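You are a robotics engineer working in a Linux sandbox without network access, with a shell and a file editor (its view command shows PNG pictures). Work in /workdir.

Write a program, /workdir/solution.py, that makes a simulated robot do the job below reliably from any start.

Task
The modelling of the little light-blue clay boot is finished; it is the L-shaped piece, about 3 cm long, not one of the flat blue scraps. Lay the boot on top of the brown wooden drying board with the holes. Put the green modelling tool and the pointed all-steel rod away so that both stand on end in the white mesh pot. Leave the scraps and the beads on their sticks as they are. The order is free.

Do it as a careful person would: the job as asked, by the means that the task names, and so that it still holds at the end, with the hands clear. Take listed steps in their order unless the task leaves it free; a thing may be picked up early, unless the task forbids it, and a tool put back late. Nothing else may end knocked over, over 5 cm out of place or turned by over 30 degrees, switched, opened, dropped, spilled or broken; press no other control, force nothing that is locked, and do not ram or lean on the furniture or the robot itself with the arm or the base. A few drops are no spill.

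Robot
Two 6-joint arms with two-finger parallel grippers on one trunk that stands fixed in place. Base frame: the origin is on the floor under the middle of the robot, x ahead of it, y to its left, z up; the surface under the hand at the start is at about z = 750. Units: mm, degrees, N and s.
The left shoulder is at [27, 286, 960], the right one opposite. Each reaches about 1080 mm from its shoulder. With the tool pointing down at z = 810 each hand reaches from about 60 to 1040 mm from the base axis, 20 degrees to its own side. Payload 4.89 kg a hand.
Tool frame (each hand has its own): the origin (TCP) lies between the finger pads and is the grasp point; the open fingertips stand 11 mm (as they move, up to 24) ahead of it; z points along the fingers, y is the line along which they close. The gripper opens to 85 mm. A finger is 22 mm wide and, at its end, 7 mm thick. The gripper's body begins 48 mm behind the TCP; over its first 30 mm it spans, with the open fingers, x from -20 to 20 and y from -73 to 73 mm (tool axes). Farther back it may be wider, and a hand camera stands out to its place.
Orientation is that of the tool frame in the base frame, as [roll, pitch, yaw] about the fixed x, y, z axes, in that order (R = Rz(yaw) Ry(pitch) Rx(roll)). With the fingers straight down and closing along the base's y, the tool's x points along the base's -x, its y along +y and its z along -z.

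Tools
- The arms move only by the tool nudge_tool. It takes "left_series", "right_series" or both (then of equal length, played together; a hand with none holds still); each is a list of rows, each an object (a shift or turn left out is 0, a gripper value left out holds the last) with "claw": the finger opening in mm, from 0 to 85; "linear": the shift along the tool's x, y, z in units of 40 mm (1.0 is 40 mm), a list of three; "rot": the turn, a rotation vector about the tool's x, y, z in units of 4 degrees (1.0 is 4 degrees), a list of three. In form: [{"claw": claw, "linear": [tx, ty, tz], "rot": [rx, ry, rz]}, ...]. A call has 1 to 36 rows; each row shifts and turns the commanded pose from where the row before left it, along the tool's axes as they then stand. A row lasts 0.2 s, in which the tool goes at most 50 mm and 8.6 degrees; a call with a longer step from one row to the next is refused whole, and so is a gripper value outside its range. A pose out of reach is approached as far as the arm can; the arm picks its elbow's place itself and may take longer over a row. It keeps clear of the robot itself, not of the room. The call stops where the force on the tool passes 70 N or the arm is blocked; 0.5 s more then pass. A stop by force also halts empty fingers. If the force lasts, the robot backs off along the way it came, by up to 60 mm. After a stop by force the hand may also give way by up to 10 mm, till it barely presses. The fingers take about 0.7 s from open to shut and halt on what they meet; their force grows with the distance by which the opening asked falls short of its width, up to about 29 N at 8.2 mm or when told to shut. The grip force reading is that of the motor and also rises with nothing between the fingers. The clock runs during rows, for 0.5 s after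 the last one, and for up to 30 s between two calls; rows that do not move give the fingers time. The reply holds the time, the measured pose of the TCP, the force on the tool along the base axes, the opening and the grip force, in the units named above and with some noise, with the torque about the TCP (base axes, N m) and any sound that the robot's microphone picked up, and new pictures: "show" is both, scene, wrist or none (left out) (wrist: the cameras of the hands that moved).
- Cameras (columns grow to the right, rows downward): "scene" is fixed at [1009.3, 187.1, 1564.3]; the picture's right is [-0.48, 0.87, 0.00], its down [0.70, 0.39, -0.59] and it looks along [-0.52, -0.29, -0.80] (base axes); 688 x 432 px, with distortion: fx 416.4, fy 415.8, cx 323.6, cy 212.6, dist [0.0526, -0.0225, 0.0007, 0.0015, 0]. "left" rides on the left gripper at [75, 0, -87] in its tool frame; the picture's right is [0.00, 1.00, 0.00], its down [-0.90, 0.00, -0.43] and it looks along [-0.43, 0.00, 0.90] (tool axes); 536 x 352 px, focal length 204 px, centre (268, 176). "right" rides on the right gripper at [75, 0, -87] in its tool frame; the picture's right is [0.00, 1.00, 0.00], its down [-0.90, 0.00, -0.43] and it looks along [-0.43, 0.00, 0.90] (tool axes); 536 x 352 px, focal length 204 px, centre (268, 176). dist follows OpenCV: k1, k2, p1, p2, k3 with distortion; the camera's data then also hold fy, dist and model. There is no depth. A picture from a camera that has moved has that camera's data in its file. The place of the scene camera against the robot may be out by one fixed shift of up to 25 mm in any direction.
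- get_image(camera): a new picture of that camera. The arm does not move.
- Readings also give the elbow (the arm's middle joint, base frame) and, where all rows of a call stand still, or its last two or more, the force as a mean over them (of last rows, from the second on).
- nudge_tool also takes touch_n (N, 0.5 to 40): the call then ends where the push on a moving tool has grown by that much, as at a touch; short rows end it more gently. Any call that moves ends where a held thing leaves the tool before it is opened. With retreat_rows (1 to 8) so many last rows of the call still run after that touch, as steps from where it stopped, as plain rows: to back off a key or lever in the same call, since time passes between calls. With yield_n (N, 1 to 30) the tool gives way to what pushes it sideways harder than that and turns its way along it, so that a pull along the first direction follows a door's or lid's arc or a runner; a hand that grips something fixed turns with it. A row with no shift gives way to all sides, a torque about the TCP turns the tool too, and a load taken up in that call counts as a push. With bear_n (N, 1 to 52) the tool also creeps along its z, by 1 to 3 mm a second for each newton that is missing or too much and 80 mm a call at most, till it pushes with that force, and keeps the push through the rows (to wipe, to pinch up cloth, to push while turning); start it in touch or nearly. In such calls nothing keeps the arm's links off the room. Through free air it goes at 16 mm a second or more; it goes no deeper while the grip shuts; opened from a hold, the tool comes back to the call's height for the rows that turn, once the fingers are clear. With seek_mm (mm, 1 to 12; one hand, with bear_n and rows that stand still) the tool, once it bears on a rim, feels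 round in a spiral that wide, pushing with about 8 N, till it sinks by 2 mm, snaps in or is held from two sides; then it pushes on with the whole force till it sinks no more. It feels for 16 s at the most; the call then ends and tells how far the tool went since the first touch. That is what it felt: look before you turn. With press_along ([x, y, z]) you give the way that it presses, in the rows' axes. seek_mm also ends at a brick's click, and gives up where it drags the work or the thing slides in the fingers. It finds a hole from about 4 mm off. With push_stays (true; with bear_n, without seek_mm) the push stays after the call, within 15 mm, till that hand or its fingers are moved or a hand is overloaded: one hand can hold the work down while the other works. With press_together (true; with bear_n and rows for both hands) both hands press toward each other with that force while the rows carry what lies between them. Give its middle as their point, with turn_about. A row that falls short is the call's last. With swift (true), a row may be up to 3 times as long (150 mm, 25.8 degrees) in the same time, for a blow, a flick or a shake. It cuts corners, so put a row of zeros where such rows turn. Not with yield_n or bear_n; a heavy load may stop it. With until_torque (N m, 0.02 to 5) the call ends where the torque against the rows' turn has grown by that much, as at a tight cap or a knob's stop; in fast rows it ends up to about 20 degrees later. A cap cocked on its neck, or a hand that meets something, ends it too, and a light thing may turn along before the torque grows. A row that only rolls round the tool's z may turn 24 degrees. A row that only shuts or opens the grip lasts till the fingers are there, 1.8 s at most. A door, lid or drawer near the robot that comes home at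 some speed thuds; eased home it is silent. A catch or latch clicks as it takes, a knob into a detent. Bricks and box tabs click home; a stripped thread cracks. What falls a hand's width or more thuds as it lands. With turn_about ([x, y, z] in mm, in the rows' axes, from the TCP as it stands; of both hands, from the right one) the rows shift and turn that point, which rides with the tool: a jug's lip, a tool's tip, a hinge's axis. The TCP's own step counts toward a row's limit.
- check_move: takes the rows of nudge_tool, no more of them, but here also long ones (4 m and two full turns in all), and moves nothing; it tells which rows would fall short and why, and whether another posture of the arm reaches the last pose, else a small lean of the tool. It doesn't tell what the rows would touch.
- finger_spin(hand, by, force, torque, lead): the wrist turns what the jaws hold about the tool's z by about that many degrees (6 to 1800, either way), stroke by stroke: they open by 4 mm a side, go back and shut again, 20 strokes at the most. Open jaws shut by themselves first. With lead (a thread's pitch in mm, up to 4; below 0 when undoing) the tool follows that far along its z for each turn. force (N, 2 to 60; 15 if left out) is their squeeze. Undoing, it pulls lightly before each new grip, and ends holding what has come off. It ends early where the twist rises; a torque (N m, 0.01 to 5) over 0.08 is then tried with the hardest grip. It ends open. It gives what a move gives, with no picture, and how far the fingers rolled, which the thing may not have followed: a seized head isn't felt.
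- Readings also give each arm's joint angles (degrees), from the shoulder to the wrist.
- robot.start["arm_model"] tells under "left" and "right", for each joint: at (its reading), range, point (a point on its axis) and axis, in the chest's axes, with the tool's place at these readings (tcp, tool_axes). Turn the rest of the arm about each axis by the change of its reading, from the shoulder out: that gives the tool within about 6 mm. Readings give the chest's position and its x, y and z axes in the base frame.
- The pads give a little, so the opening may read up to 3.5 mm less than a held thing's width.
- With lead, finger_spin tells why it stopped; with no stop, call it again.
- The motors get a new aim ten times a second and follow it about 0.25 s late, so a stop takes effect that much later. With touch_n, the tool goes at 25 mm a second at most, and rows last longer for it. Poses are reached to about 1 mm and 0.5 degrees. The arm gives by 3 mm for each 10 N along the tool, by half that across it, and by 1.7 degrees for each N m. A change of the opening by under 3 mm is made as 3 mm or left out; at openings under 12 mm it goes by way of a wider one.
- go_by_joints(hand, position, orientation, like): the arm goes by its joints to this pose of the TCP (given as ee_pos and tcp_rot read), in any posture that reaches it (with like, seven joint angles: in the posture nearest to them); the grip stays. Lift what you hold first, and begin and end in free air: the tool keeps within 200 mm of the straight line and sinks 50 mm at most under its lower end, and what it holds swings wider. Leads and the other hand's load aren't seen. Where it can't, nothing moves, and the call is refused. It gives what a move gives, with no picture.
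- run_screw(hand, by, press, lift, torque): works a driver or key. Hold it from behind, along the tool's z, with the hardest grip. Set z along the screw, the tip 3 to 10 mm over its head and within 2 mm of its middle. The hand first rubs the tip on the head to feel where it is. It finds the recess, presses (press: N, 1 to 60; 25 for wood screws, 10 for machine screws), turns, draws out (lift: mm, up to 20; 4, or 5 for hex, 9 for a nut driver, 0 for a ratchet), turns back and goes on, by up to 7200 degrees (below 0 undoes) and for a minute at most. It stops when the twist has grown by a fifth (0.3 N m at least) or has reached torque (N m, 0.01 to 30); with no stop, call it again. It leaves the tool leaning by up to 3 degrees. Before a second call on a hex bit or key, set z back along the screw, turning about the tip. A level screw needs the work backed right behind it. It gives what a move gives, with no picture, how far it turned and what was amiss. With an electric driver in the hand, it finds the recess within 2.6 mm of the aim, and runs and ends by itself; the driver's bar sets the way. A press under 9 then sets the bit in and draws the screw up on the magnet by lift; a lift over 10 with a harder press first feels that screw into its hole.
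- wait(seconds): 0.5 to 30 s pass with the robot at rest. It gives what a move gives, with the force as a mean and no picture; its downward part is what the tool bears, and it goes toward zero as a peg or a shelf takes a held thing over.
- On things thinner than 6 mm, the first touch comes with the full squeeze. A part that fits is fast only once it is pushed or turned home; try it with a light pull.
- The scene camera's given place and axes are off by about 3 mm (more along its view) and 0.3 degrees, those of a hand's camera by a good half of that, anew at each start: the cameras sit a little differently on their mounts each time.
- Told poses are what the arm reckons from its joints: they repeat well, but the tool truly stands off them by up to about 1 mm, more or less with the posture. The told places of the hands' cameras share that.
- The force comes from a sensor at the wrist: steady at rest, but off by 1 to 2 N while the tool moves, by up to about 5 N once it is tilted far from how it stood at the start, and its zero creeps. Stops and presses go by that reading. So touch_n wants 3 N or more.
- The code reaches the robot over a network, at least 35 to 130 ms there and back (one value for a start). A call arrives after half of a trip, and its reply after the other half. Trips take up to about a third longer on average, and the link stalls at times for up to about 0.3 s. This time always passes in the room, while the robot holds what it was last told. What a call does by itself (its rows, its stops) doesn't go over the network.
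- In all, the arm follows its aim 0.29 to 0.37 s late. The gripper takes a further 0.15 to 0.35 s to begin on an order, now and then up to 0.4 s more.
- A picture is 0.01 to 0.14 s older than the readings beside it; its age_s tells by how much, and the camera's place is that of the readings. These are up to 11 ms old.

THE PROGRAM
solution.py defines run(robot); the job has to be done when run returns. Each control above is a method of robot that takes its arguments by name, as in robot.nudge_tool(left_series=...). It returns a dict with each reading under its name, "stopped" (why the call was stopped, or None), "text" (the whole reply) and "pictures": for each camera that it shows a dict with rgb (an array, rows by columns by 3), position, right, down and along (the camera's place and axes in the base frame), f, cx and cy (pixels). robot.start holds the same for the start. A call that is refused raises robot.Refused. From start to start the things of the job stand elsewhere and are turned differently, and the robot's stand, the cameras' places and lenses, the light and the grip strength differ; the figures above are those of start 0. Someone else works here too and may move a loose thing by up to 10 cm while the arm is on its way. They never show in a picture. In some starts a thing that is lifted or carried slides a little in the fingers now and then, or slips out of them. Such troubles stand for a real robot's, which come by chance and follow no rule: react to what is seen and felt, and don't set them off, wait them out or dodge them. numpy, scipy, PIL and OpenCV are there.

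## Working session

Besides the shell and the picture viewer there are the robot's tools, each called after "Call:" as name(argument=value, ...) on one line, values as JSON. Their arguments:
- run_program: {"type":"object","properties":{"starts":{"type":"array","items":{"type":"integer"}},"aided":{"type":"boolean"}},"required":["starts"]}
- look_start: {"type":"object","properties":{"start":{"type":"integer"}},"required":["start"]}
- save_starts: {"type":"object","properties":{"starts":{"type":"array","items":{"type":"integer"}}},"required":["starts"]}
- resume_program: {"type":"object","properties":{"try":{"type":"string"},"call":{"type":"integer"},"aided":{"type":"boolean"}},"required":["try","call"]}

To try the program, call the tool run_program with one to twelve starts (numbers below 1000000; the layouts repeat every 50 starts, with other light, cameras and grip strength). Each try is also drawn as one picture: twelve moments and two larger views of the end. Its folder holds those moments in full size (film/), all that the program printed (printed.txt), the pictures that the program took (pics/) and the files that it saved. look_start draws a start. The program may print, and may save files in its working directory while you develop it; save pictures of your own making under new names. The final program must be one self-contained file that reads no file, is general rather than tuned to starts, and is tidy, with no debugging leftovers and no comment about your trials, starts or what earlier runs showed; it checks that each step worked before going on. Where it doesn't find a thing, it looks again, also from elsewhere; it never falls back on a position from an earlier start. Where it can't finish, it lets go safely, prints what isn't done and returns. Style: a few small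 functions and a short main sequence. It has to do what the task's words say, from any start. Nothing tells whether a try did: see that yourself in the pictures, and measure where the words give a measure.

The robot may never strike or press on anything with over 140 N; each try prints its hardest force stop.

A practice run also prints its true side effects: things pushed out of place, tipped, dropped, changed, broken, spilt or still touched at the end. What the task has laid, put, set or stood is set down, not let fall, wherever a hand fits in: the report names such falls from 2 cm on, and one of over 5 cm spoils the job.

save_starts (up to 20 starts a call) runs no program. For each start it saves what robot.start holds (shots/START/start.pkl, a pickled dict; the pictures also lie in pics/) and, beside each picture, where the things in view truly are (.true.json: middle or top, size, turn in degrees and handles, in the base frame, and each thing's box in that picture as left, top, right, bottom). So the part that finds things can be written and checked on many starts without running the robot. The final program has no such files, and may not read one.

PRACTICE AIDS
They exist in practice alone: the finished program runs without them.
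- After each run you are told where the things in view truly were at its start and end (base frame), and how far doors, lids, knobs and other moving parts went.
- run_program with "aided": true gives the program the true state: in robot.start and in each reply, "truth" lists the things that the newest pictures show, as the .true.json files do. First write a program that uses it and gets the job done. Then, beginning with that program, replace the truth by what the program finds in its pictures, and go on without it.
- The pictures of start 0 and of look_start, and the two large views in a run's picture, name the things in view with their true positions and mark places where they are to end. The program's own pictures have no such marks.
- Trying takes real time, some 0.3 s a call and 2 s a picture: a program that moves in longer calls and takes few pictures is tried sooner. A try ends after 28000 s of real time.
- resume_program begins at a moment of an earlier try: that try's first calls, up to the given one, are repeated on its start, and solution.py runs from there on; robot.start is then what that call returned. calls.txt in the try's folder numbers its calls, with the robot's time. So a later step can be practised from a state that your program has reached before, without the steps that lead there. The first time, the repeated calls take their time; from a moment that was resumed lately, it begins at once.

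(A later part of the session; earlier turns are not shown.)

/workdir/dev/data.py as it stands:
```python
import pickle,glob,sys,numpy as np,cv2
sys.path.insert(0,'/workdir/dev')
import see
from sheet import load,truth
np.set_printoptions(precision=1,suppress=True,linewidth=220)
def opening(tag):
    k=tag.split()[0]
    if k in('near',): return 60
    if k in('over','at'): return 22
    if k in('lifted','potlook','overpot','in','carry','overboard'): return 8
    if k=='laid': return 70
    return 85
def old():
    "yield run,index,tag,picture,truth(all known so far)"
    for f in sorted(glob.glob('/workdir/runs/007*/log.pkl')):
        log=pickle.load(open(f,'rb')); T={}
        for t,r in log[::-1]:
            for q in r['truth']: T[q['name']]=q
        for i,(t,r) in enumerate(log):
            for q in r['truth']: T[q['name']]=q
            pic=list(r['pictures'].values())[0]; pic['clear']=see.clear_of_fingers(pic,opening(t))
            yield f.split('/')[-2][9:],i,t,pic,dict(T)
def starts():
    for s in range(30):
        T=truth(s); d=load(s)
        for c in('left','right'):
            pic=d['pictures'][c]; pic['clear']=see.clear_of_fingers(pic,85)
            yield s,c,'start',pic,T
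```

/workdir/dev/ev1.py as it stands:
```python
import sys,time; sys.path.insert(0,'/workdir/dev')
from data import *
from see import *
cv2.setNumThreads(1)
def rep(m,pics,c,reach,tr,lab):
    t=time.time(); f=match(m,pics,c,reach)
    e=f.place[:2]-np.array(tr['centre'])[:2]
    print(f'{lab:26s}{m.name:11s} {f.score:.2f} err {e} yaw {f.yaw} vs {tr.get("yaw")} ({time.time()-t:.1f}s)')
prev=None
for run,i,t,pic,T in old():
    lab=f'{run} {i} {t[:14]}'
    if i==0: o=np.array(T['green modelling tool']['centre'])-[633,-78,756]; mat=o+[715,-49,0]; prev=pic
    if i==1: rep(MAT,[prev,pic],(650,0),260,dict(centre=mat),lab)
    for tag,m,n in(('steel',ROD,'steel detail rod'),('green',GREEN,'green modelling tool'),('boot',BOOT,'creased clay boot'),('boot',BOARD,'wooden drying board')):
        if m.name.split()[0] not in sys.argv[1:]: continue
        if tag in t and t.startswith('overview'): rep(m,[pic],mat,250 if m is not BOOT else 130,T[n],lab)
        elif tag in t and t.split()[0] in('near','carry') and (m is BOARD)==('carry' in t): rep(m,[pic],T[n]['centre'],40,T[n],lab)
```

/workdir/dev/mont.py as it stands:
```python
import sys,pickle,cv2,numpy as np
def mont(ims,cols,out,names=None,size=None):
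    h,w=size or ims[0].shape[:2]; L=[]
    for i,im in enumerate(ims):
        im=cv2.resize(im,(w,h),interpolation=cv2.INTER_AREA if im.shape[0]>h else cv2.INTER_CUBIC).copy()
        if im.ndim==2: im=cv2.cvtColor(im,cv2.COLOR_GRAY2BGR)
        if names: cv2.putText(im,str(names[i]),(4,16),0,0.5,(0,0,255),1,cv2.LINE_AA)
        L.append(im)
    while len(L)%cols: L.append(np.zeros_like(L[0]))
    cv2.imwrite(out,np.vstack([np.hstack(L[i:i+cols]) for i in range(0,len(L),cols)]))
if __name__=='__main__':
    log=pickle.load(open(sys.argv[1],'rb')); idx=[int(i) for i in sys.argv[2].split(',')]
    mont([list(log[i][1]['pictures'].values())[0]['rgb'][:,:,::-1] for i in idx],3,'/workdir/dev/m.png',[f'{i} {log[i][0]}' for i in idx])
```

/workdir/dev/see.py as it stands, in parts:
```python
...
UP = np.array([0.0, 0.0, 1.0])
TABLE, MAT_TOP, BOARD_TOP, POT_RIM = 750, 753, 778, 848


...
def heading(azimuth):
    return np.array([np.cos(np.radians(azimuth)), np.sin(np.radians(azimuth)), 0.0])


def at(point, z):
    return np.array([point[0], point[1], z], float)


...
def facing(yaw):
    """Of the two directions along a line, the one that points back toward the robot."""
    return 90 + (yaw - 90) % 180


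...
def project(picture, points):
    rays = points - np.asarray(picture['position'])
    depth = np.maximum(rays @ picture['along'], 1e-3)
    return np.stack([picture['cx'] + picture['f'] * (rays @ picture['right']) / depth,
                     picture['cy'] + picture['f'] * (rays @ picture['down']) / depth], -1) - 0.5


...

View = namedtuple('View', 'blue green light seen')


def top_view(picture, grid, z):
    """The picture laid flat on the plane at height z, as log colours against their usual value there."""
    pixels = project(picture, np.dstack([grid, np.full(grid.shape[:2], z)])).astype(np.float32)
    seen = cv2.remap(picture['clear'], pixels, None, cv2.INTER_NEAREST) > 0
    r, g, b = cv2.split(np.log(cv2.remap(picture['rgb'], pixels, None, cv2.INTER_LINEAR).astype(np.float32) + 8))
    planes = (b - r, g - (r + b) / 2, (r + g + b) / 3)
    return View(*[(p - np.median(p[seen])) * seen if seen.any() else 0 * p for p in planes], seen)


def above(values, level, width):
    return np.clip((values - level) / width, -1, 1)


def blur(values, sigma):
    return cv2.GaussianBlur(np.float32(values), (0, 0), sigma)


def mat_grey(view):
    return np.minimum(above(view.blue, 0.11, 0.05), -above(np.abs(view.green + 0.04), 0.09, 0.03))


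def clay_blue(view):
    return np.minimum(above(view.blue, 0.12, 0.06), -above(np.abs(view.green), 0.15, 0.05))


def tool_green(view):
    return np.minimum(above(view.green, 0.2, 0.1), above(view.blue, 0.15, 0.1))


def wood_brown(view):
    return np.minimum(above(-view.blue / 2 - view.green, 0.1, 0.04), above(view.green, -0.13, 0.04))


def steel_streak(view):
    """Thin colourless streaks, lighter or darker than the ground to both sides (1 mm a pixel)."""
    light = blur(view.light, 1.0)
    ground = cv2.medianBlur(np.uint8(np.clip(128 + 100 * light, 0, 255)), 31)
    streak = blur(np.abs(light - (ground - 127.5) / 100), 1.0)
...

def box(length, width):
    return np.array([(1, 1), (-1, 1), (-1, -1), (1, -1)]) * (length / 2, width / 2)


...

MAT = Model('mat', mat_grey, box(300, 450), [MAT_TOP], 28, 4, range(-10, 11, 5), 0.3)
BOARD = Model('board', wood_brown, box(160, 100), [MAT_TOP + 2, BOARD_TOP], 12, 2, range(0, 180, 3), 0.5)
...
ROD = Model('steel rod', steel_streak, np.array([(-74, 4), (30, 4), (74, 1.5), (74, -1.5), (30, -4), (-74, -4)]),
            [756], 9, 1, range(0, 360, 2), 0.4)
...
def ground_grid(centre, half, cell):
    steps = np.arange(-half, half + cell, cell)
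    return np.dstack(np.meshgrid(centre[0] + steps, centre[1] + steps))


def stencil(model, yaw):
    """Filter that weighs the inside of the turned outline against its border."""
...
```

View /workdir/dev/m.png

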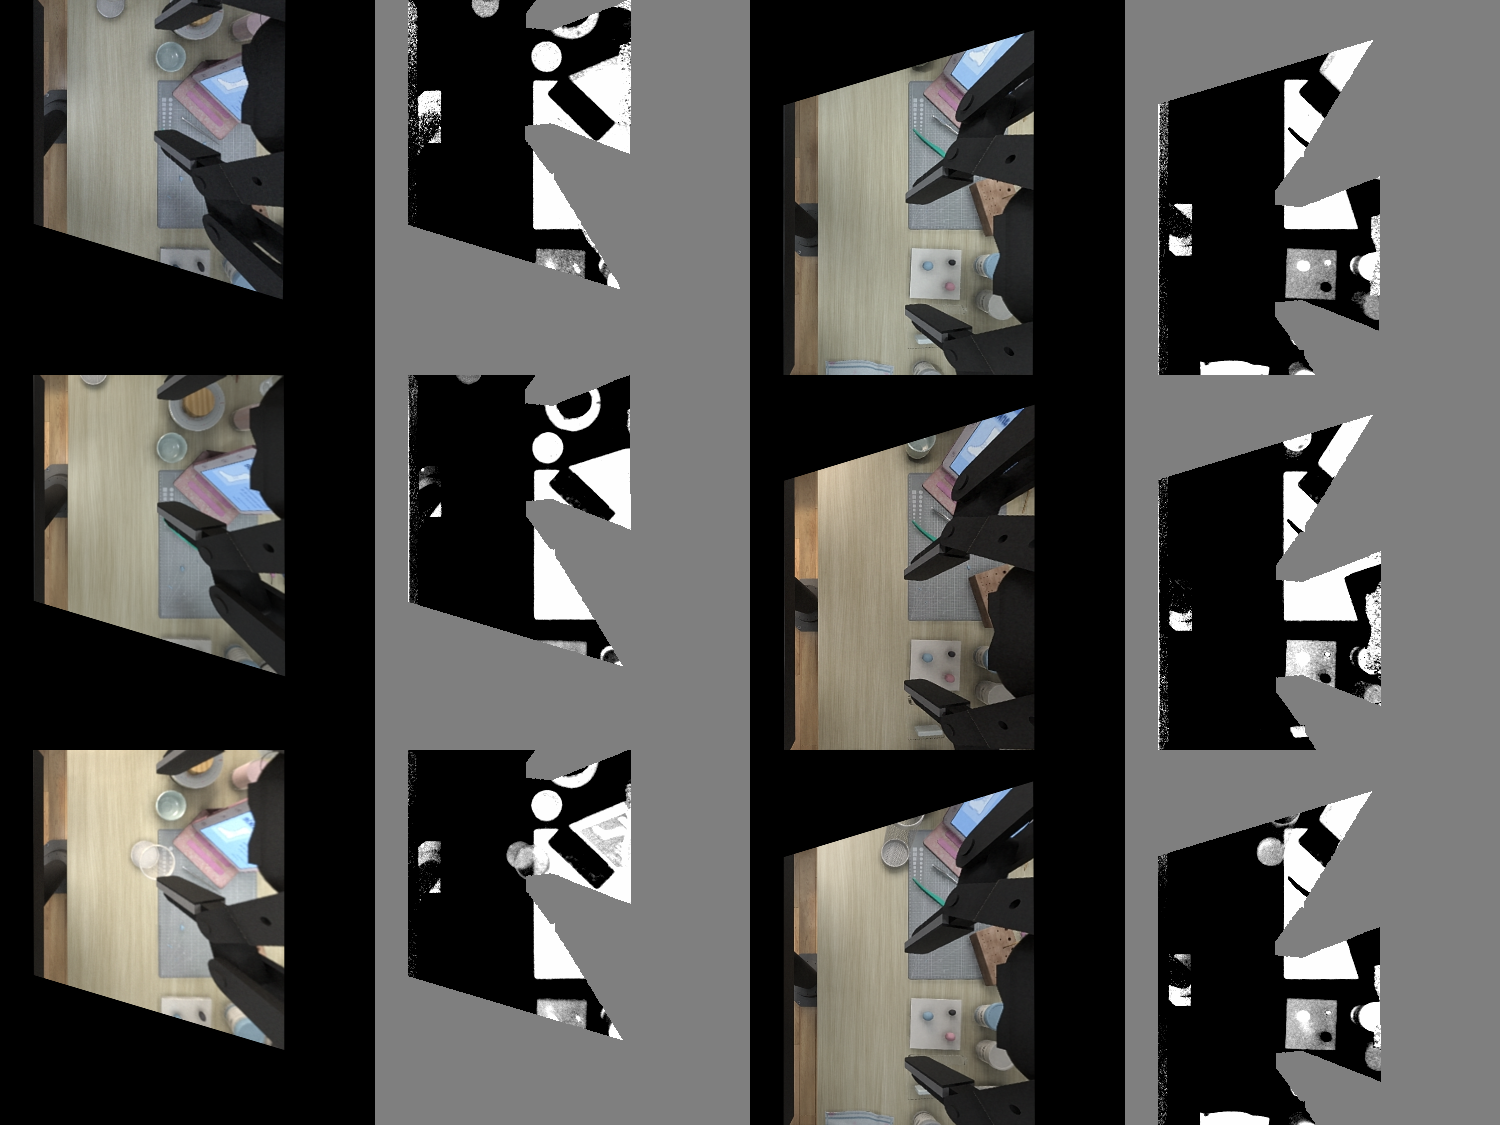

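```bash
cd /workdir; python3 - <<'E'
s=open('dev/see.py').read()
a=s.index("def mat_grey"); b=s.index("def box(")
s=s[:a]+'''def ground(values, size):
    """The values with everything much smaller than size pixels taken out."""
    return (cv2.medianBlur(np.uint8(np.clip(128 + 100 * values, 0, 255)), size) - np.float32(127.5)) / 100


def mat_grey(view):
    return np.minimum(above(view.blue, 0.11, 0.05), -above(np.abs(view.green), 0.08, 0.03))


def clay_blue(view):
    return np.minimum(above(view.blue - ground(view.blue, 101), 0.11, 0.06), -above(np.abs(view.green), 0.15, 0.05))


def tool_green(view):
    return np.minimum(above(view.green, 0.2, 0.1), above(view.blue, 0.15, 0.1))


def wood_brown(view):
    return np.minimum(above(-view.blue / 2 - view.green, 0.1, 0.04), above(view.green, -0.12, 0.04))


def steel_streak(view):
    """Thin streaks, lighter or darker than the ground to both sides and away from anything coloured."""
    light, green, blue = blur(view.light, 1.0), blur(view.green, 1.5), blur(view.blue, 1.5)
    streak = blur(np.abs(light - ground(light, 31)), 1.0)
    coloured = (green < -0.065) | (green > 0.13) | (np.abs(blue) > 0.3)
    return np.where(cv2.dilate(np.uint8(coloured), np.ones((11, 11))), -1, above(streak, 0.07, 0.05))


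'''+s[b:]
s=s.replace('''    planes = (b - r, g - (r + b) / 2, (r + g + b) / 3)
    return View(*[(p - np.median(p[seen])) * seen if seen.any() else 0 * p for p in planes], seen)
''','''    blue, green, light = b - r, g - (r + b) / 2, (r + g + b) / 3
    plain = seen & (np.abs(green) < 0.08) & (np.abs(blue) < 0.3)
    usual_blue, usual_light = (np.median(plane[plain]) if plain.any() else 0 for plane in (blue, light))
    return View((blue - usual_blue) * seen, green * seen, (light - usual_light) * seen, seen)
''').replace("range(-10, 11, 5)","[0]")
s+='''

def ring_scores(picture, grid, z, radius):
    """For each place, how well the edges on the plane at height z follow a circle round it."""
    cell = grid[0, 1, 0] - grid[0, 0, 0]
    view = top_view(picture, grid, z)
    edges = 0
    for plane, faint in ((view.light, 0.012), (view.blue, 0.008)):
        dy, dx = np.gradient(blur(plane, 1.0), cell)
        edges = edges + (dx + 1j * dy) ** 2 / (dx ** 2 + dy ** 2 + faint ** 2) * (0.6 if faint > 0.01 else 0.4)
    edges *= cv2.erode(np.uint8(view.seen), np.ones((7, 7)))
    offsets = ground_grid((0, 0), cell * np.ceil((radius + 6) / cell), cell) @ (1, 1j)
    band = np.exp(-((np.abs(offsets) - radius) / 2.5) ** 2)
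    ring = band / band.sum() * np.exp(2j * np.angle(offsets))
    return sum(cv2.filter2D(np.float32(part(edges)), -1, np.float32(part(ring))) for part in (np.real, np.imag))
'''
open('dev/see.py','w').write(s)
E
python3 dev/ev1.py steel boot board | grep -v carry| sort -k3,4 -s | cut -c1-100
cat > dev/ev3.py <<'E'
import sys,time; sys.path.insert(0,'/workdir/dev')
from data import *
from see import *
np.set_printoptions(precision=2)
for run,i,t,pic,T in old():
    if t.split()[0] in('potlook','survey') and i in (0,5):
        c=T['pot']['top']; g=ground_grid(c,70,1.0); k=slice(66,75)
        print(run,t[:8],'rim',np.array([ring_scores(pic,g,847,r)[k,k].max() for r in range(34,45,1)]),'\n      base',np.array([ring_scores(pic,g,753,r)[k,k].max() for r in range(28,42,1)]))
E
python3 dev/ev3.py
```

```text
1 17 near boot            boot        0.68 err [-1.8  4.7] yaw 32 vs None (0.3s)
1 21 near boot            boot        0.69 err [-1.8  4.7] yaw 32 vs None (0.3s)
1 25 near boot            boot        0.56 err [0.7 5.7] yaw 32 vs None (0.3s)
2 17 near boot            boot        0.62 err [-2.3  5.2] yaw 32 vs None (0.3s)
2 21 near boot            boot        0.60 err [-2.8  4.7] yaw 48 vs None (0.3s)
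2 25 near boot            boot        0.59 err [-3.3  3.7] yaw 48 vs None (0.3s)
24 17 near boot           boot        0.75 err [-2.8  4.7] yaw 32 vs None (0.3s)
24 21 near boot           boot        0.73 err [-2.8  4.7] yaw 40 vs None (0.3s)
8 17 near boot            boot        0.66 err [-2.3  6.2] yaw 32 vs None (0.3s)
8 21 near boot            boot        0.62 err [-3.3  4.7] yaw 40 vs None (0.4s)
8 25 near boot            boot        0.53 err [0.2 7.2] yaw 32 vs None (0.3s)
1 3 near steel det        steel rod   0.46 err [-4.1  2.9] yaw 34 vs 36.0 (0.9s)
12 3 near steel det       steel rod   0.48 err [-1.1  0.9] yaw 36 vs 36.0 (0.8s)
15 3 near steel det       steel rod   0.50 err [-2.1 -0.1] yaw 34 vs 36.0 (0.9s)
15 6 near steel det       steel rod   0.45 err [-2.1 -0.1] yaw 38 vs 38.0 (0.9s)
2 3 near steel det        steel rod   0.45 err [-2.1  3.9] yaw 34 vs 36.0 (0.9s)
24 3 near steel det       steel rod   0.48 err [-1.1  0.9] yaw 34 vs 36.0 (0.9s)
8 3 near steel det        steel rod   0.44 err [-1.1  2.9] yaw 34 vs 36.0 (0.9s)
1 16 overview boot        boot        0.66 err [-0.8  5.2] yaw 32 vs None (2.0s)
1 16 overview boot        board       0.77 err [-1.3 -1.3] yaw 72 vs -108.0 (0.4s)
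2 16 overview boot        boot        0.64 err [-2.8  6.2] yaw 32 vs None (2.1s)
2 16 overview boot        board       0.85 err [0.7 0.7] yaw 72 vs -108.0 (0.4s)
24 16 overview boot       boot        0.72 err [-2.3  6.2] yaw 32 vs None (2.2s)
24 16 overview boot       board       0.82 err [-3.3 -1.3] yaw 72 vs -108.0 (0.4s)
8 16 overview boot        boot        0.67 err [-2.8  5.2] yaw 32 vs None (2.1s)
8 16 overview boot        board       0.83 err [-1.3  0.7] yaw 72 vs -108.0 (0.4s)
1 2 overview steel        steel rod   0.56 err [ 87.9 269.9] yaw 248 vs 36.0 (2.7s)
12 2 overview steel       steel rod   0.50 err [-3.1 -0.1] yaw 34 vs 36.0 (2.7s)
15 2 overview steel       steel rod   0.52 err [161.9  30.9] yaw 90 vs 36.0 (3.0s)
15 5 overview steel       steel rod   0.51 err [-3.1  0.9] yaw 36 vs 38.0 (2.7s)
2 2 overview steel        steel rod   0.51 err [-0.1  3.9] yaw 34 vs 36.0 (2.7s)
24 2 overview steel       steel rod   0.56 err [ 90.9 265.9] yaw 248 vs 36.0 (2.7s)
8 2 overview steel        steel rod   0.62 err [-1.1  3.9] yaw 34 vs 36.0 (3.0s)
1 1 survey                mat         0.34 err [-1.4  0.6] yaw 0 vs None (0.0s)
2 1 survey                mat         0.40 err [0.6 6.6] yaw 0 vs None (0.0s)
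8 1 survey                mat         0.32 err [-1.4  0.6] yaw 0 vs None (0.0s)
12 1 survey               mat         0.35 err [-3.4 -1.4] yaw 0 vs None (0.0s)
15 1 survey               mat         0.61 err [-3.4 -3.4] yaw 0 vs None (0.0s)
24 1 survey               mat         0.37 err [-1.4 -1.4] yaw 0 vs None (0.0s)
1 survey rim [0.29 0.36 0.44 0.49 0.54 0.59 0.61 0.6  0.54 0.44 0.34] 
      base [0.03 0.05 0.07 0.09 0.14 0.19 0.25 0.3  0.34 0.37 0.44 0.49 0.53 0.59]
1 potlook  rim [0.51 0.48 0.47 0.51 0.55 0.56 0.55 0.52 0.47 0.39 0.32] 
      base [0.16 0.19 0.23 0.26 0.28 0.32 0.34 0.34 0.37 0.4  0.42 0.44 0.48 0.51]
12 survey rim [0.08 0.09 0.09 0.09 0.09 0.09 0.09 0.09 0.08 0.08 0.08] 
      base [0.19 0.22 0.24 0.26 0.28 0.3  0.33 0.36 0.42 0.47 0.48 0.47 0.45 0.43]
12 potlook  rim [0.48 0.49 0.49 0.54 0.58 0.59 0.58 0.54 0.48 0.39 0.33] 
      base [0.13 0.18 0.22 0.25 0.27 0.3  0.33 0.35 0.41 0.46 0.52 0.57 0.6  0.65]
15 survey rim [0.32 0.35 0.42 0.54 0.62 0.66 0.68 0.65 0.56 0.51 0.48] 
      base [0.25 0.27 0.29 0.33 0.37 0.4  0.42 0.43 0.44 0.45 0.5  0.56 0.61 0.64]
2 survey rim [0.28 0.31 0.35 0.38 0.44 0.51 0.56 0.6  0.63 0.6  0.5 ] 
      base [0.2  0.23 0.25 0.28 0.29 0.32 0.35 0.37 0.4  0.42 0.42 0.41 0.41 0.42]
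2 potlook  rim [0.44 0.45 0.44 0.45 0.5  0.55 0.56 0.55 0.51 0.42 0.33] 
      base [0.16 0.19 0.21 0.24 0.27 0.31 0.34 0.34 0.37 0.41 0.45 0.47 0.49 0.53]
24 survey rim [0.39 0.5  0.57 0.6  0.61 0.63 0.63 0.6  0.54 0.46 0.37] 
      base [0.24 0.27 0.31 0.33 0.35 0.36 0.37 0.37 0.36 0.41 0.48 0.52 0.55 0.55]
24 potlook  rim [0.55 0.53 0.5  0.56 0.61 0.63 0.62 0.59 0.52 0.43 0.35] 
      base [0.22 0.25 0.29 0.32 0.36 0.39 0.39 0.42 0.47 0.49 0.5  0.52 0.55 0.6 ]
8 survey rim [0.2  0.22 0.26 0.29 0.32 0.33 0.36 0.37 0.36 0.32 0.25] 
      base [0.1  0.11 0.13 0.14 0.15 0.16 0.19 0.25 0.3  0.35 0.39 0.43 0.45 0.46]
8 potlook  rim [0.49 0.47 0.5  0.55 0.58 0.59 0.58 0.54 0.48 0.4  0.34] 
      base [0.24 0.27 0.3  0.33 0.36 0.37 0.37 0.41 0.43 0.45 0.47 0.49 0.53 0.6 ]
```

```bash
cd /workdir; cat > dev/ev2.py <<'E'
import sys,time; sys.path.insert(0,'/workdir/dev')
from data import *
from see import *
from mont import mont
ims=[]
for run,i,t,pic,T in old():
    if 'steel' in t and i in(2,3):
        q=T['steel detail rod']; c=np.array(q['centre'][:2]); u=heading(q['yaw'])[:2]; v=heading(q['yaw']+90)[:2]
        A,B=np.meshgrid(np.arange(-100,100.),np.arange(-30,30.)); g=c+A[...,None]*u+B[...,None]*v
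        view=top_view(pic,g,756)
        rgb=cv2.remap(pic['rgb'],project(pic,np.dstack([g,0*g[...,0]+756])).astype(np.float32),None,cv2.INTER_LINEAR)
        ims+=[rgb[:,:,::-1],np.uint8(127+127*steel_streak(view)*view.seen)]
mont(ims,4,'/workdir/dev/m.png',size=(120,400))
E
python3 dev/ev2.py
```

```text
(no output)
```

View /workdir/dev/m.png

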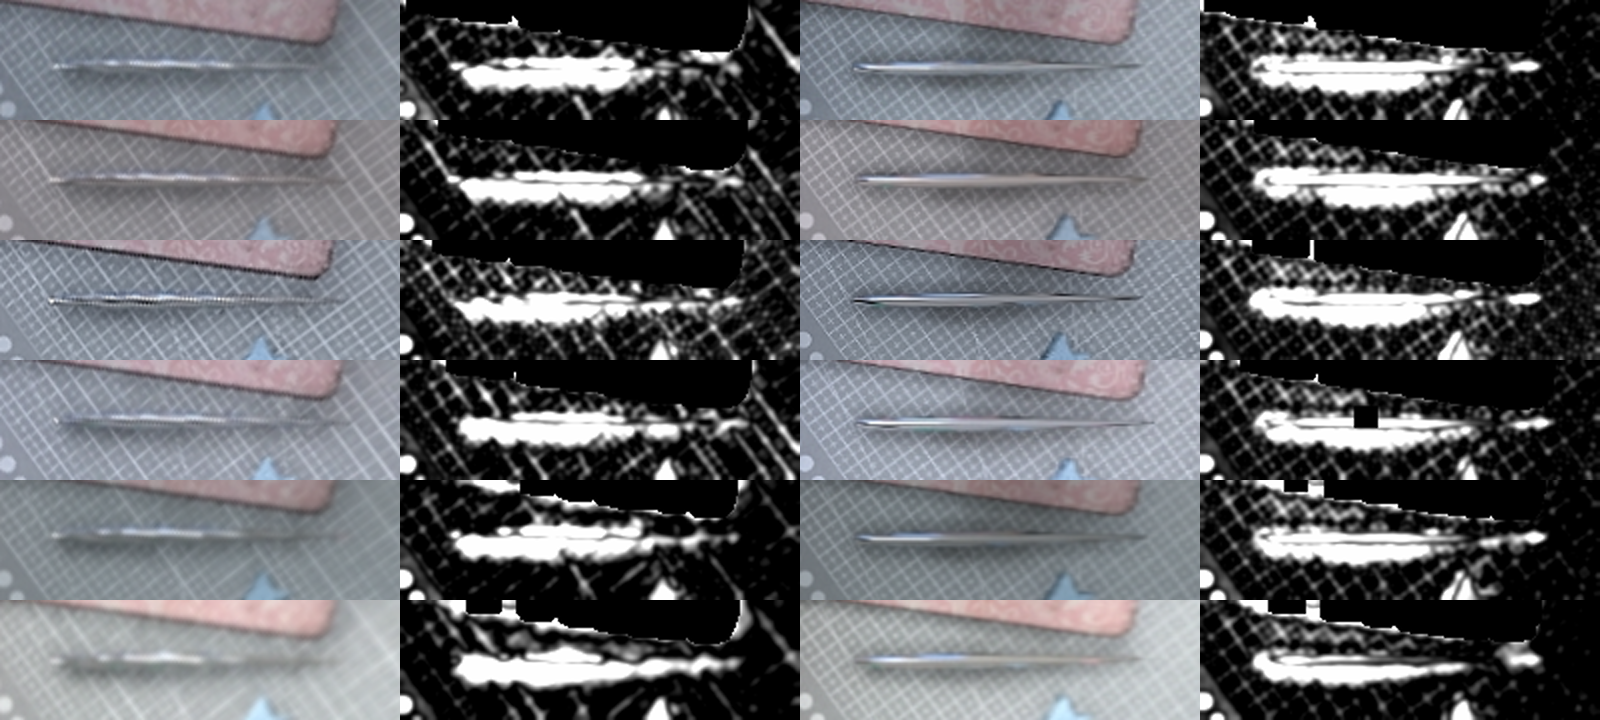

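```bash
cd /workdir; cat > dev/ev4.py <<'E'
import sys,time,itertools; sys.path.insert(0,'/workdir/dev')
from data import *
from see import *
np.set_printoptions(precision=2)
cases=[]
for run,i,t,pic,T in old():
    k=t.split()[0]
    if k in('overview','near') and (i<5 or k=='overview') :
        if i==0 or True:
            o=np.array(T['wooden drying board']['centre'])-[818,106,765]; mat=o+[690,-49,0]
        q=T['steel detail rod']; here=q['centre'][2]<770
        g=ground_grid(mat,280,1); cases.append((f'{run} {i} {k}',g,top_view(pic,g,756),q if here else None,k))
def scores(ev,m):
    best=np.full(ev.shape,-1,np.float32); Y=np.zeros(ev.shape,int)
    for yaw in m.yaws:
        s=cv2.filter2D(ev,-1,stencil(m,yaw),borderType=cv2.BORDER_CONSTANT); Y[s>best]=yaw; best=np.maximum(best,s)
    return best,Y
def make(size,level,stepw,sig=1.0):
    def f(view):
        light, green, blue = blur(view.light, sig), blur(view.green, 1.5), blur(view.blue, 1.5)
        streak = blur(np.abs(light - ground(light, size)), 1.5)
        coloured = (green < -0.065) | (green > 0.13) | (np.abs(blue) > 0.3) | (blue/2+green<-0.11)
        coloured = cv2.morphologyEx(np.uint8(coloured),cv2.MORPH_OPEN,np.ones((4,4)))
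        e=above(streak, level, level*0.7)
        if stepw:
            step=cv2.morphologyEx(ground(blue,21),cv2.MORPH_GRADIENT,np.ones((11,11)))
            e=np.maximum(e-stepw*np.clip((step-0.06)/0.08,0,1),-1)
        return np.where(cv2.dilate(coloured, np.ones((13, 13))), -1, e)
    return f
def spindle(w): 
    h=[(-74,2.5),(-55,w),(0,w),(40,w*0.55),(74,1.5)]; return np.array(h+[(x,-y) for x,y in h[::-1]])
for size,level,stepw,w,sig in eval(sys.argv[1]):
    m=ROD._replace(evidence=make(size,level,stepw,sig),outline=spindle(w),yaws=range(0,360,3))
    tr={'overview':[],'near':[]}; fa=[]; lat=[]; lon=[]
    for lab,g,v,q,k in cases:
        b,Y=scores(np.float32(m.evidence(v)*v.seen),m)
        if q:
            d=g-q['centre'][:2]; u=heading(q['yaw'])[:2]; n=heading(q['yaw']+90)[:2]
            near=(np.abs(d@n)<16)&(np.abs(d@u)<90); p=np.unravel_index((b*near).argmax(),b.shape); tr[k].append(b[p])
            if k=='near': e=d[p]-42*heading(facing(Y[p])+180)[:2]+42*u; lat.append(e@n); lon.append(e@u)
            b=b*~near
        p=np.unravel_index(b.argmax(),b.shape); fa.append((round(float(b[p]),2),lab,(g[p]-g[280,280]).astype(int).tolist(),int(Y[p])))
    print((size,level,stepw,w,sig),'over',np.array(tr['overview']),'near',np.array(tr['near']),'lat',np.round(lat,0),'lon',np.round(lon,0),'\n    false',sorted(fa)[::-1][:3],flush=True)
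E
time python3 dev/ev4.py "[(31,.07,0,6,1),(31,.07,1,6,1),(15,.05,1,5,1)]" & python3 dev/ev4.py "[(11,.04,1,4,1),(11,.05,1,4,.6),(21,.06,1,6,1)]"; wait
```

```text
(31, 0.07, 0, 6, 1) over [0.6  0.61 0.58 0.57 0.61 0.64 0.67] near [0.55 0.58 0.56 0.58 0.57 0.52] lat [8. 2. 1. 4. 2. 3.] lon [-2. -2. -5. -2. -4. -6.] 
    false [(0.61, '8 16 overview', [227, -216], 315), (0.59, '1 16 overview', [226, -211], 315), (0.56, '2 16 overview', [197, -211], 132)]
(11, 0.04, 1, 4, 1) over [0.47 0.44 0.42 0.51 0.32 0.43 0.38] near [0.51 0.55 0.5  0.51 0.53 0.44] lat [ 3. -1. -1.  2. -1.  1.] lon [-0. -1. -2.  1.  1. -2.] 
    false [(0.56, '1 16 overview', [-86, -107], 93), (0.55, '15 5 overview', [-88, -107], 90), (0.55, '15 2 overview', [-88, -107], 90)]
(31, 0.07, 1, 6, 1) over [0.6  0.61 0.58 0.58 0.61 0.64 0.68] near [0.55 0.58 0.56 0.58 0.57 0.52] lat [8. 2. 1. 4. 2. 3.] lon [-2. -2. -5. -2. -4. -6.] 
    false [(0.45, '1 3 near', [-60, 126], 90), (0.42, '1 16 overview', [-105, -118], 90), (0.4, '8 16 overview', [-108, -118], 90)]
(11, 0.05, 1, 4, 0.6) over [0.45 0.43 0.39 0.44 0.32 0.42 0.34] near [0.5  0.52 0.44 0.48 0.5  0.41] lat [ 3. -1. -1.  1. -1.  1.] lon [-0.  2. -3.  2.  2.  1.] 
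    false [(0.5, '1 16 overview', [-86, -107], 93), (0.49, '24 16 overview', [-88, -101], 90), (0.49, '15 5 overview', [-88, -116], 90)]
(15, 0.05, 1, 5, 1) over [0.52 0.49 0.45 0.49 0.44 0.54 0.51] near [0.5  0.56 0.52 0.54 0.54 0.5 ] lat [ 3. -0. -0.  2.  0.  2.] lon [-3. -1. -3.  0. -0. -5.] 
    false [(0.52, '15 5 overview', [-88, -116], 90), (0.52, '1 16 overview', [-86, -108], 93), (0.51, '24 9 overview', [-87, -113], 93)]
(21, 0.06, 1, 6, 1) over [0.61 0.58 0.54 0.5  0.57 0.65 0.65] near [0.54 0.58 0.56 0.58 0.57 0.54] lat [4. 1. 1. 3. 1. 3.] lon [-4. -1. -4. -1. -3. -5.] 
    false [(0.45, '24 9 overview', [-86, -113], 90), (0.45, '1 3 near', [-60, 126], 90), (0.45, '1 16 overview', [-85, -105], 90)]
real	1m44.827s
user	1m41.832s
sys	0m0.440s
```

```bash
cd /workdir; python3 - <<'E'
s=open('dev/ev4.py').read()
s=s.replace("def make(size,level,stepw,sig=1.0):","def make(size,level,stepw,sig=1.0,op=11):")
s=s.replace("streak = blur(np.abs(light - ground(light, size)), 1.5)","""light = cv2.morphologyEx(light,cv2.MORPH_OPEN,cv2.getStructuringElement(cv2.MORPH_ELLIPSE,(op,op)))
        streak = ground(light, size) - light""")
s=s.replace("return np.where(cv2.dilate(coloured, np.ones((13, 13))), -1, e)","return np.where(cv2.dilate(coloured, np.ones((13, 13))), -1, e)*cv2.erode(np.uint8(view.seen),np.ones((13,13)))")
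s=s.replace("for size,level,stepw,w,sig in","for size,level,stepw,w,sig,op in").replace("make(size,level,stepw,sig)","make(size,level,stepw,sig,op)").replace("print((size,level,stepw,w,sig)","print((size,level,stepw,w,sig,op)")
open('dev/ev4.py','w').write(s)
E
time python3 dev/ev4.py "[(41,.06,1,6,1,11),(41,.08,1,6,1,11),(31,.05,1,6,1,9)]" & python3 dev/ev4.py "[(41,.06,0,6,1,13),(41,.08,1,5,.6,13),(31,.06,1,5,1,7)]"; wait
```

```text
(41, 0.06, 1, 6, 1, 11) over [0.53 0.56 0.53 0.68 0.6  0.62 0.7 ] near [0.47 0.42 0.5  0.5  0.5  0.48] lat [ 7. -1.  4.  6.  3.  5.] lon [ -3. -61.  -5.   0.  -1.  -3.] 
    false [(0.42, '24 9 overview', [-64, -269], 342), (0.42, '24 2 overview', [-110, -255], 165), (0.42, '15 5 overview', [-72, -259], 0)]
(41, 0.06, 0, 6, 1, 13) over [0.53 0.55 0.54 0.7  0.6  0.6  0.67] near [0.47 0.42 0.49 0.48 0.49 0.47] lat [ 7. -1.  4.  6.  3.  4.] lon [ -3. -61.  -5.   0.  -1.  -2.] 
    false [(0.52, '8 9 overview', [244, 18], 276), (0.43, '2 16 overview', [198, -210], 132), (0.42, '1 9 overview', [-71, -259], 351)]
(41, 0.08, 1, 6, 1, 11) over [0.45 0.47 0.47 0.64 0.52 0.55 0.65] near [0.38 0.35 0.43 0.42 0.42 0.41] lat [ 7. -1.  4.  6.  3.  4.] lon [ -3. -61.  -5.   0.  -1.  -5.] 
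    false [(0.42, '24 9 overview', [-68, -263], 354), (0.42, '15 5 overview', [-72, -259], 0), (0.41, '24 2 overview', [-68, -263], 354)]
(41, 0.08, 1, 5, 0.6, 13) over [0.47 0.5  0.52 0.69 0.55 0.57 0.66] near [0.41 0.36 0.45 0.44 0.43 0.43] lat [ 7. -5.  3.  6.  3.  5.] lon [ -3. -62.  -3.   0.   1.  -3.] 
    false [(0.38, '24 9 overview', [-70, -263], 354), (0.38, '24 2 overview', [-68, -264], 354), (0.38, '15 5 overview', [-73, -259], 0)]
(31, 0.06, 1, 5, 1, 7) over [0.55 0.56 0.58 0.7  0.64 0.64 0.72] near [0.34 0.34 0.38 0.39 0.38 0.43] lat [7. 3. 2. 5. 5. 5.] lon [-29. -14. -16. -20.  -2.  -3.] 
    false [(0.37, '24 9 overview', [-64, -263], 357), (0.37, '15 5 overview', [-78, -255], 9), (0.37, '12 2 overview', [-69, -258], 3)]
(31, 0.05, 1, 6, 1, 9) over [0.5  0.52 0.54 0.67 0.62 0.62 0.7 ] near [0.29 0.33 0.4  0.4  0.37 0.45] lat [5. 0. 1. 6. 3. 4.] lon [-13. -20. -13.   0.  -2.  -5.] 
    false [(0.4, '24 9 overview', [-68, -263], 354), (0.4, '15 5 overview', [-69, -260], 357), (0.4, '15 2 overview', [-62, -262], 354)]
real	1m46.139s
user	1m43.791s
sys	0m0.376s
```

```bash
cd /workdir; python3 - <<'E'
s=open('dev/ev4.py').read()
a=s.index("def scores"); b=s.index("def spindle")
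s=s[:a]+'''def scores(ev,m):
    iso,E=ev
    best=np.full(iso.shape,-1,np.float32); Y=np.zeros(iso.shape,int)
    for yaw in m.yaws:
        e=np.float32(iso-np.real(E*np.exp(-2j*np.radians(yaw))))
        s=cv2.filter2D(e,-1,stencil(m,yaw),borderType=cv2.BORDER_CONSTANT); Y[s>best]=yaw; best=np.maximum(best,s)
    return best,Y
def make(size,level,stepw,faint,mix):
    def f(view):
        light, green, blue = blur(view.light, 1), blur(view.green, 1.5), blur(view.blue, 1.5)
        streak = blur(np.abs(light - ground(light, size)), 1.5)
        coloured = (green < -0.065) | (green > 0.13) | (np.abs(blue) > 0.3) | (blue/2+green<-0.11)
        coloured = cv2.morphologyEx(np.uint8(coloured),cv2.MORPH_OPEN,np.ones((4,4)))
        step=cv2.morphologyEx(ground(blue,21),cv2.MORPH_GRADIENT,np.ones((11,11)))
        ok=(1-stepw*np.clip((step-0.06)/0.08,0,1))*(1-cv2.dilate(coloured, np.ones((13, 13))))*cv2.erode(np.uint8(view.seen),np.ones((11,11)))
        dy,dx=np.gradient(light); E=(dx+1j*dy)**2/(dx**2+dy**2+faint**2)
        return (1-mix)*(1+above(streak, level, level*0.7))*ok, 2*mix*E*ok
    return f
'''+s[b:]
s=s.replace("np.float32(m.evidence(v)*v.seen)","m.evidence(v)")
open('dev/ev4.py','w').write(s)
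E
time python3 dev/ev4.py "[(21,.06,1,5,.015,1),(21,.06,1,6,.025,.5),(25,.06,1,6,.015,.6)]" & python3 dev/ev4.py "[(21,.06,1,5,.03,1),(21,.06,1,6,.02,.7),(25,.06,0,6,.025,.7)]"; wait
```

```text
(21, 0.06, 1, 5, 0.015, 1) over [0.44 0.43 0.45 0.43 0.39 0.33 0.3 ] near [0.49 0.54 0.48 0.48 0.43 0.38] lat [ 4. -1. -1.  1. -2. -1.] lon [ 0.  3.  2.  7.  4. -9.] 
    false [(0.51, '1 9 overview', [-43, 275], 0), (0.51, '1 2 overview', [-43, 275], 0), (0.48, '12 2 overview', [-41, 274], 0)]
(21, 0.06, 1, 5, 0.03, 1) over [0.38 0.38 0.39 0.38 0.33 0.3  0.24] near [0.45 0.49 0.44 0.43 0.39 0.3 ] lat [ 4. -1. -1.  1. -2. -1.] lon [  0.   3.   2.   2.   4. -19.] 
    false [(0.34, '1 3 near', [125, 25], 111), (0.31, '15 2 overview', [-116, -145], 270), (0.29, '15 5 overview', [104, 6], 267)]
(21, 0.06, 1, 6, 0.025, 0.5) over [0.48 0.47 0.44 0.42 0.45 0.48 0.44] near [0.47 0.49 0.47 0.49 0.47 0.44] lat [ 5. -1.  3.  3.  1.  3.] lon [-0. -2. -4.  1. -2. -4.] 
    false [(0.33, '8 3 near', [-176, -91], 141), (0.31, '1 3 near', [121, 35], 114), (0.29, '8 9 overview', [-46, 275], 0)]
(21, 0.06, 1, 6, 0.02, 0.7) over [0.44 0.44 0.42 0.4  0.41 0.42 0.38] near [0.46 0.48 0.46 0.46 0.44 0.42] lat [ 5. -1.  3.  3.  1.  3.] lon [-0. -3. -4.  1. -0. -4.] 
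    false [(0.33, '8 9 overview', [-42, 274], 0), (0.33, '8 3 near', [-176, -91], 141), (0.32, '15 5 overview', [104, 2], 267)]
(25, 0.06, 1, 6, 0.015, 0.6) over [0.47 0.48 0.45 0.43 0.46 0.46 0.44] near [0.47 0.49 0.47 0.48 0.46 0.46] lat [ 5. -1.  3.  3.  1.  4.] lon [-0. -3. -4.  2. -0. -5.] 
    false [(0.39, '8 9 overview', [-46, 274], 0), (0.37, '8 3 near', [-176, -91], 141), (0.36, '8 2 overview', [-47, 274], 0)]
(25, 0.06, 0, 6, 0.025, 0.7) over [0.42 0.43 0.41 0.39 0.41 0.4  0.38] near [0.44 0.46 0.44 0.45 0.43 0.41] lat [ 5. -1.  3.  3.  1.  3.] lon [-0. -3. -4.  1. -0. -4.] 
    false [(0.59, '2 16 overview', [211, -225], 132), (0.45, '8 16 overview', [221, -210], 315), (0.45, '1 16 overview', [207, -192], 315)]
real	2m5.164s
user	2m2.618s
sys	0m0.381s
```

```bash
cd /workdir; python3 - <<'E'
s=open('dev/see.py').read()
a=s.index("View = namedtuple")
s=s[:a]+'''View = namedtuple('View', 'blue green light seen')


def ground_grid(centre, half, cell):
    steps = cell * np.arange(-np.ceil(half / cell), np.ceil(half / cell) + 1)
    return np.dstack(np.meshgrid(centre[0] + steps, centre[1] + steps))


def top_view(picture, grid, z):
    """The picture laid flat on the plane at height z, as log colours against the plain ground."""
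    pixels = project(picture, np.dstack([grid, np.full(grid.shape[:2], z)])).astype(np.float32)
    seen = cv2.remap(picture['clear'], pixels, None, cv2.INTER_NEAREST) > 0
    r, g, b = cv2.split(np.log(cv2.remap(picture['rgb'], pixels, None, cv2.INTER_LINEAR).astype(np.float32) + 8))
    blue, green, light = b - r, g - (r + b) / 2, (r + g + b) / 3
    plain = seen & (np.abs(green) < 0.08) & (np.abs(blue) < 0.3)
    usual_blue, usual_light = (np.median(plane[plain]) if plain.any() else 0 for plane in (blue, light))
    return View((blue - usual_blue) * seen, green * seen, (light - usual_light) * seen, seen)


def above(values, level, width):
    return np.clip((values - level) / width, -1, 1)


def blur(values, sigma):
    return cv2.GaussianBlur(np.float32(values), (0, 0), sigma)


def grown(mask, size):
    return cv2.dilate(np.uint8(mask), np.ones((size, size))) > 0


def ground(values, size):
    """The values with everything much smaller than size pixels taken out."""
    return (cv2.medianBlur(np.uint8(np.clip(128 + 100 * values, 0, 255)), size) - np.float32(127.5)) / 100


def edges(values, faint):
    """Edges as complex numbers: strength up to 1, at twice the angle of the gradient."""
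    dy, dx = np.gradient(blur(values, 1))
    return (dx + 1j * dy) ** 2 / (dx ** 2 + dy ** 2 + faint ** 2)


def mat_grey(view):
    return [np.minimum(above(view.blue, 0.11, 0.05), -above(np.abs(view.green), 0.08, 0.03))]


def clay_blue(view):
    return [np.minimum(above(view.blue - ground(view.blue, 71), 0.1, 0.06), -above(np.abs(view.green), 0.15, 0.05))]


def tool_green(view):
    return [np.minimum(above(view.green, 0.2, 0.1), above(view.blue, 0.15, 0.1))]


def wood_brown(view):
    return [np.minimum(above(-view.blue / 2 - view.green, 0.1, 0.04), above(view.green, -0.12, 0.04))]


def steel_streak(view):
    """Thin streaks on plain ground that is alike on both sides, and the direction of their edges."""
    light, green, blue = blur(view.light, 1), blur(view.green, 1.5), blur(view.blue, 1.5)
    coloured = (green < -0.065) | (green > 0.13) | (np.abs(blue) > 0.3) | (blue / 2 + green < -0.11)
    step = cv2.morphologyEx(ground(blue, 21), cv2.MORPH_GRADIENT, np.ones((11, 11)))
    plain = ~grown(~grown(~coloured, 4), 15) * ~grown(~view.seen, 11) * (1 - above(step, 0.1, 0.04)) / 2
    streak = (1 + above(blur(np.abs(light - ground(light, 21)), 1.5), 0.06, 0.04)) / 2
    sides = -edges(view.light, 0.025)
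    return [streak * plain, sides.real * plain, sides.imag * plain]


def symmetric(half_outline):
    return np.array(half_outline + [(x, -y) for x, y in half_outline[::-1]])


# outline: mm, x along the thing's yaw; heights: planes on which it has to show; margin: width of the
# border that has to look different; cell: mm a pixel; sure: least score that counts as found.
Model = namedtuple('Model', 'name evidence outline heights margin cell yaws sure')
Found = namedtuple('Found', 'score place yaw')

MAT = Model('mat', mat_grey, symmetric([(-150, 225), (150, 225)]), [MAT_TOP], 28, 4, [0], 0.22)
BOARD = Model('board', wood_brown, symmetric([(-80, 50), (80, 50)]), [MAT_TOP + 2, BOARD_TOP], 12, 2,
              range(0, 180, 3), 0.5)
BOOT = Model('boot', clay_blue, np.array([(-5.5, 5), (3, 4.5), (17, 5.7), (18, -5.2), (3, -5.2), (1, -7.5),
                                          (-1.5, -14.5), (-5.5, -19.5), (-8.5, -15), (-7, -3)]), [758], 2.5, 0.7,
             range(0, 360, 4), 0.5)
ROD = Model('steel rod', steel_streak, symmetric([(-74, 2.5), (-55, 6), (0, 6), (40, 3.3), (74, 1.5)]), [756], 9, 1,
            range(0, 360, 3), 0.36)
GREEN = Model('green tool', tool_green, symmetric([(-75, 5), (75, 5)]), [756], 6, 1, range(0, 360, 3), 0.5)


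def stencil(model, yaw):
    """Filter that weighs the inside of the turned outline against its border."""
    radius = int((np.hypot(*model.outline.T).max() + model.margin) / model.cell) + 1
    corners = model.outline @ np.array([heading(yaw)[:2], heading(yaw + 90)[:2]]) / model.cell + radius
    inside = cv2.fillPoly(np.zeros((2 * radius + 1,) * 2, np.uint8), [np.int32(np.round(corners * 16))], 1, shift=4)
    border = (cv2.distanceTransform(1 - inside, cv2.DIST_L2, 3) * model.cell <= model.margin) & (inside == 0)
    return np.float32(inside / inside.sum() - border / border.sum()) / 2


def peak(scores, grid, centre, reach, yaw=0):
    scores = np.where(np.abs(grid - centre[:2]).max(2) <= reach, scores, -1)
    best = np.unravel_index(scores.argmax(), scores.shape)
    return Found(float(scores[best]), at(grid[best], 0), yaw)


def match(model, pictures, centre, reach):
    """Best fit of the model's outline within reach of centre."""
    grid = ground_grid(centre, reach + np.hypot(*model.outline.T).max() + model.margin, model.cell)
    evidence, looks = 0, 0
    for picture in pictures:
        views = [top_view(picture, grid, z) for z in model.heights]
        evidence += np.min([np.array(model.evidence(view)) * view.seen for view in views], 0)
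        looks += np.any([view.seen for view in views], 0)
    evidence = evidence / np.maximum(looks, 1)
    fits = []
    for yaw in model.yaws:
        turned = np.tensordot([1, *heading(2 * yaw)[:2]][:len(evidence)], evidence, 1)
        scores = cv2.filter2D(np.float32(turned), -1, stencil(model, yaw), borderType=cv2.BORDER_CONSTANT)
        fits.append(peak(scores, grid, centre, reach, yaw))
    return max(fits, key=lambda fit: fit.score)


def match_pot(picture, centre, reach, heights=(POT_RIM - 1, TABLE + 2)):
    """Best place for the circles of the pot's rim and foot, from edges that follow them."""
    grid = ground_grid(centre, reach + 50, 1.5)
    offsets = ground_grid((0, 0), 46, 1.5) @ (1, 1j)
    band = np.exp(-((np.abs(offsets) - POT_RADIUS) / 2.5) ** 2)
    ring = band / band.sum() * np.exp(2j * np.angle(offsets))
    scores = []
    for z in heights:
        view = top_view(picture, grid, z)
        lines = (0.6 * edges(view.light, 0.018) + 0.4 * edges(view.blue, 0.012)) * ~grown(~view.seen, 7)
        scores.append(sum(cv2.filter2D(np.float32(part(lines)), -1, np.float32(part(ring))) for part in (np.real, np.imag)))
    return peak((np.mean(scores, 0) + np.min(scores, 0)) / 2, grid, centre, reach)
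'''
s=s.replace("TABLE, MAT_TOP, BOARD_TOP, POT_RIM = 750, 753, 778, 848","TABLE, MAT_TOP, BOARD_TOP, POT_RIM = 750, 753, 778, 848\nPOT_RADIUS = 40")
open('dev/see.py','w').write(s)
E
cat > dev/ev3.py <<'E'
import sys,time; sys.path.insert(0,'/workdir/dev')
from data import *
import see
from see import *
keep={}
op=see.peak
def spy(scores,grid,centre,reach,yaw=0): keep['s']=scores; keep['g']=grid; return op(scores,grid,centre,reach,yaw)
see.peak=spy
for run,i,t,pic,T in old():
    k=t.split()[0]; c=np.array(T['pot']['top']); edge=T['wooden drying board']['centre'][0]-818+565
    if k=='survey':
        match_pot(pic,np.array([400,-200,0]),650); s,g=keep['s'],keep['g']; d=np.hypot(*(g-c[:2]).transpose(2,0,1))
        ok=(g[...,0]>180)&(g[...,0]<edge-20)
        f=op(s*(d<15),g,c,2000); a=op(s*(d>15)*ok,g,c,2000); b=op(s*(d>15)*~ok,g,c,2000)
        print(run,k,c[:2],f'true {f.score:.2f}',f.place[:2]-c[:2],f'false strip {a.score:.2f}',a.place[:2],f'elsewhere {b.score:.2f}',b.place[:2])
    if k in('potlook','after'):
        f=match_pot(pic,c,120); s,g=keep['s'],keep['g']; d=np.hypot(*(g-c[:2]).transpose(2,0,1)); a=op(s*(d>15),g,c,120)
        print('   ',k,f'{f.score:.2f}',f.place[:2]-c[:2],f'false {a.score:.2f}',end='')
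    if k=='in':
        f=match_pot(pic,c,25,[847]); s,g=keep['s'],keep['g']; d=np.hypot(*(g-c[:2]).transpose(2,0,1)); a=op(s*(d>8),g,c,25)
        print('   ',k,f'{f.score:.2f}',f.place[:2]-c[:2],f'false {a.score:.2f}',end='')
    if k=='after': print()
E
python3 dev/ev3.py
```

```text
1 survey [ 371. -551.] true 0.53 [-1.   1.5] false strip 0.19 [ 368.5 -536. ] elsewhere 0.25 [ 571.  -699.5]
1 survey [ 371. -551.] true 0.00 [-671.5 -349.5] false strip 0.11 [227.5  43. ] elsewhere 0.16 [557.5 226. ]
    potlook 0.43 [1.5 3. ] false 0.25    in 0.10 [ -4.5 -24. ] false 0.10    after 0.40 [0. 3.] false 0.22
    potlook 0.43 [0. 3.] false 0.21    in 0.10 [0.  4.5] false 0.09    after 0.38 [0. 3.] false 0.23
12 survey [495. 143.] true 0.15 [-2.   0.5] false strip 0.19 [ 238.  -213.5] elsewhere 0.21 [ 607.  -339.5]
12 survey [495. 143.] true 0.52 [-0.5 -1. ] false strip 0.23 [235.  122.5] elsewhere 0.16 [632.5 139. ]
    potlook 0.51 [1.5 0. ] false 0.3015 survey [ 284. -271.] true 0.58 [-1.  -2.5] false strip 0.21 [ 289.  -285.5] elsewhere 0.29 [ 526. -314.]
15 survey [ 284. -271.] true 0.09 [ 0.5 -2.5] false strip 0.08 [ 290.5 -167. ] elsewhere 0.32 [ 502.  -219.5]
    potlook 0.52 [0. 0.] false 0.232 survey [288. -81.] true 0.46 [-0.5  5.5] false strip 0.21 [280. -68.] elsewhere 0.22 [ 496.  -339.5]
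2 survey [288. -81.] true 0.51 [-0.5  1. ] false strip 0.19 [277.  -69.5] elsewhere 0.24 [500.5 -48.5]
    potlook 0.44 [ 1.5 -1.5] false 0.23    in 0.07 [-1.5  0. ] false 0.06    after 0.40 [ 1.5 -1.5] false 0.19
    potlook 0.39 [ 1.5 -1.5] false 0.19    in 0.05 [4.5 3. ] false 0.05    after 0.37 [0. 0.] false 0.19
24 survey [ 318. -569.] true 0.54 [ 1.  -4.5] false strip 0.22 [ 301.  -648.5] elsewhere 0.23 [ 562. -749.]
24 survey [ 318. -569.] true 0.00 [-618.5 -331.5] false strip 0.12 [200.5 121. ] elsewhere 0.16 [ 550. -128.]
    potlook 0.51 [ 1.5 -1.5] false 0.26    in 0.09 [ 0.  -4.5] false 0.09    after 0.43 [ 3.  -1.5] false 0.23
    potlook 0.46 [ 1.5 -1.5] false 0.23    in 0.06 [-13.5  19.5] false 0.06    after 0.44 [ 0.  -1.5] false 0.20
8 survey [ 473. -247.] true 0.34 [-1. -1.] false strip 0.13 [ 458.5 -251. ] elsewhere 0.26 [ 569.5 -704. ]
8 survey [ 473. -247.] true 0.24 [ 2.  -5.5] false strip 0.13 [200.5 122.5] elsewhere 0.16 [559.  263.5]
    potlook 0.49 [-1.5  1.5] false 0.24    in 0.10 [-3. -3.] false 0.10    after 0.44 [-1.5  1.5] false 0.21
    potlook 0.44 [0. 0.] false 0.21    in 0.03 [1.5 0. ] false 0.03    after 0.41 [-1.5  1.5] false 0.19
```

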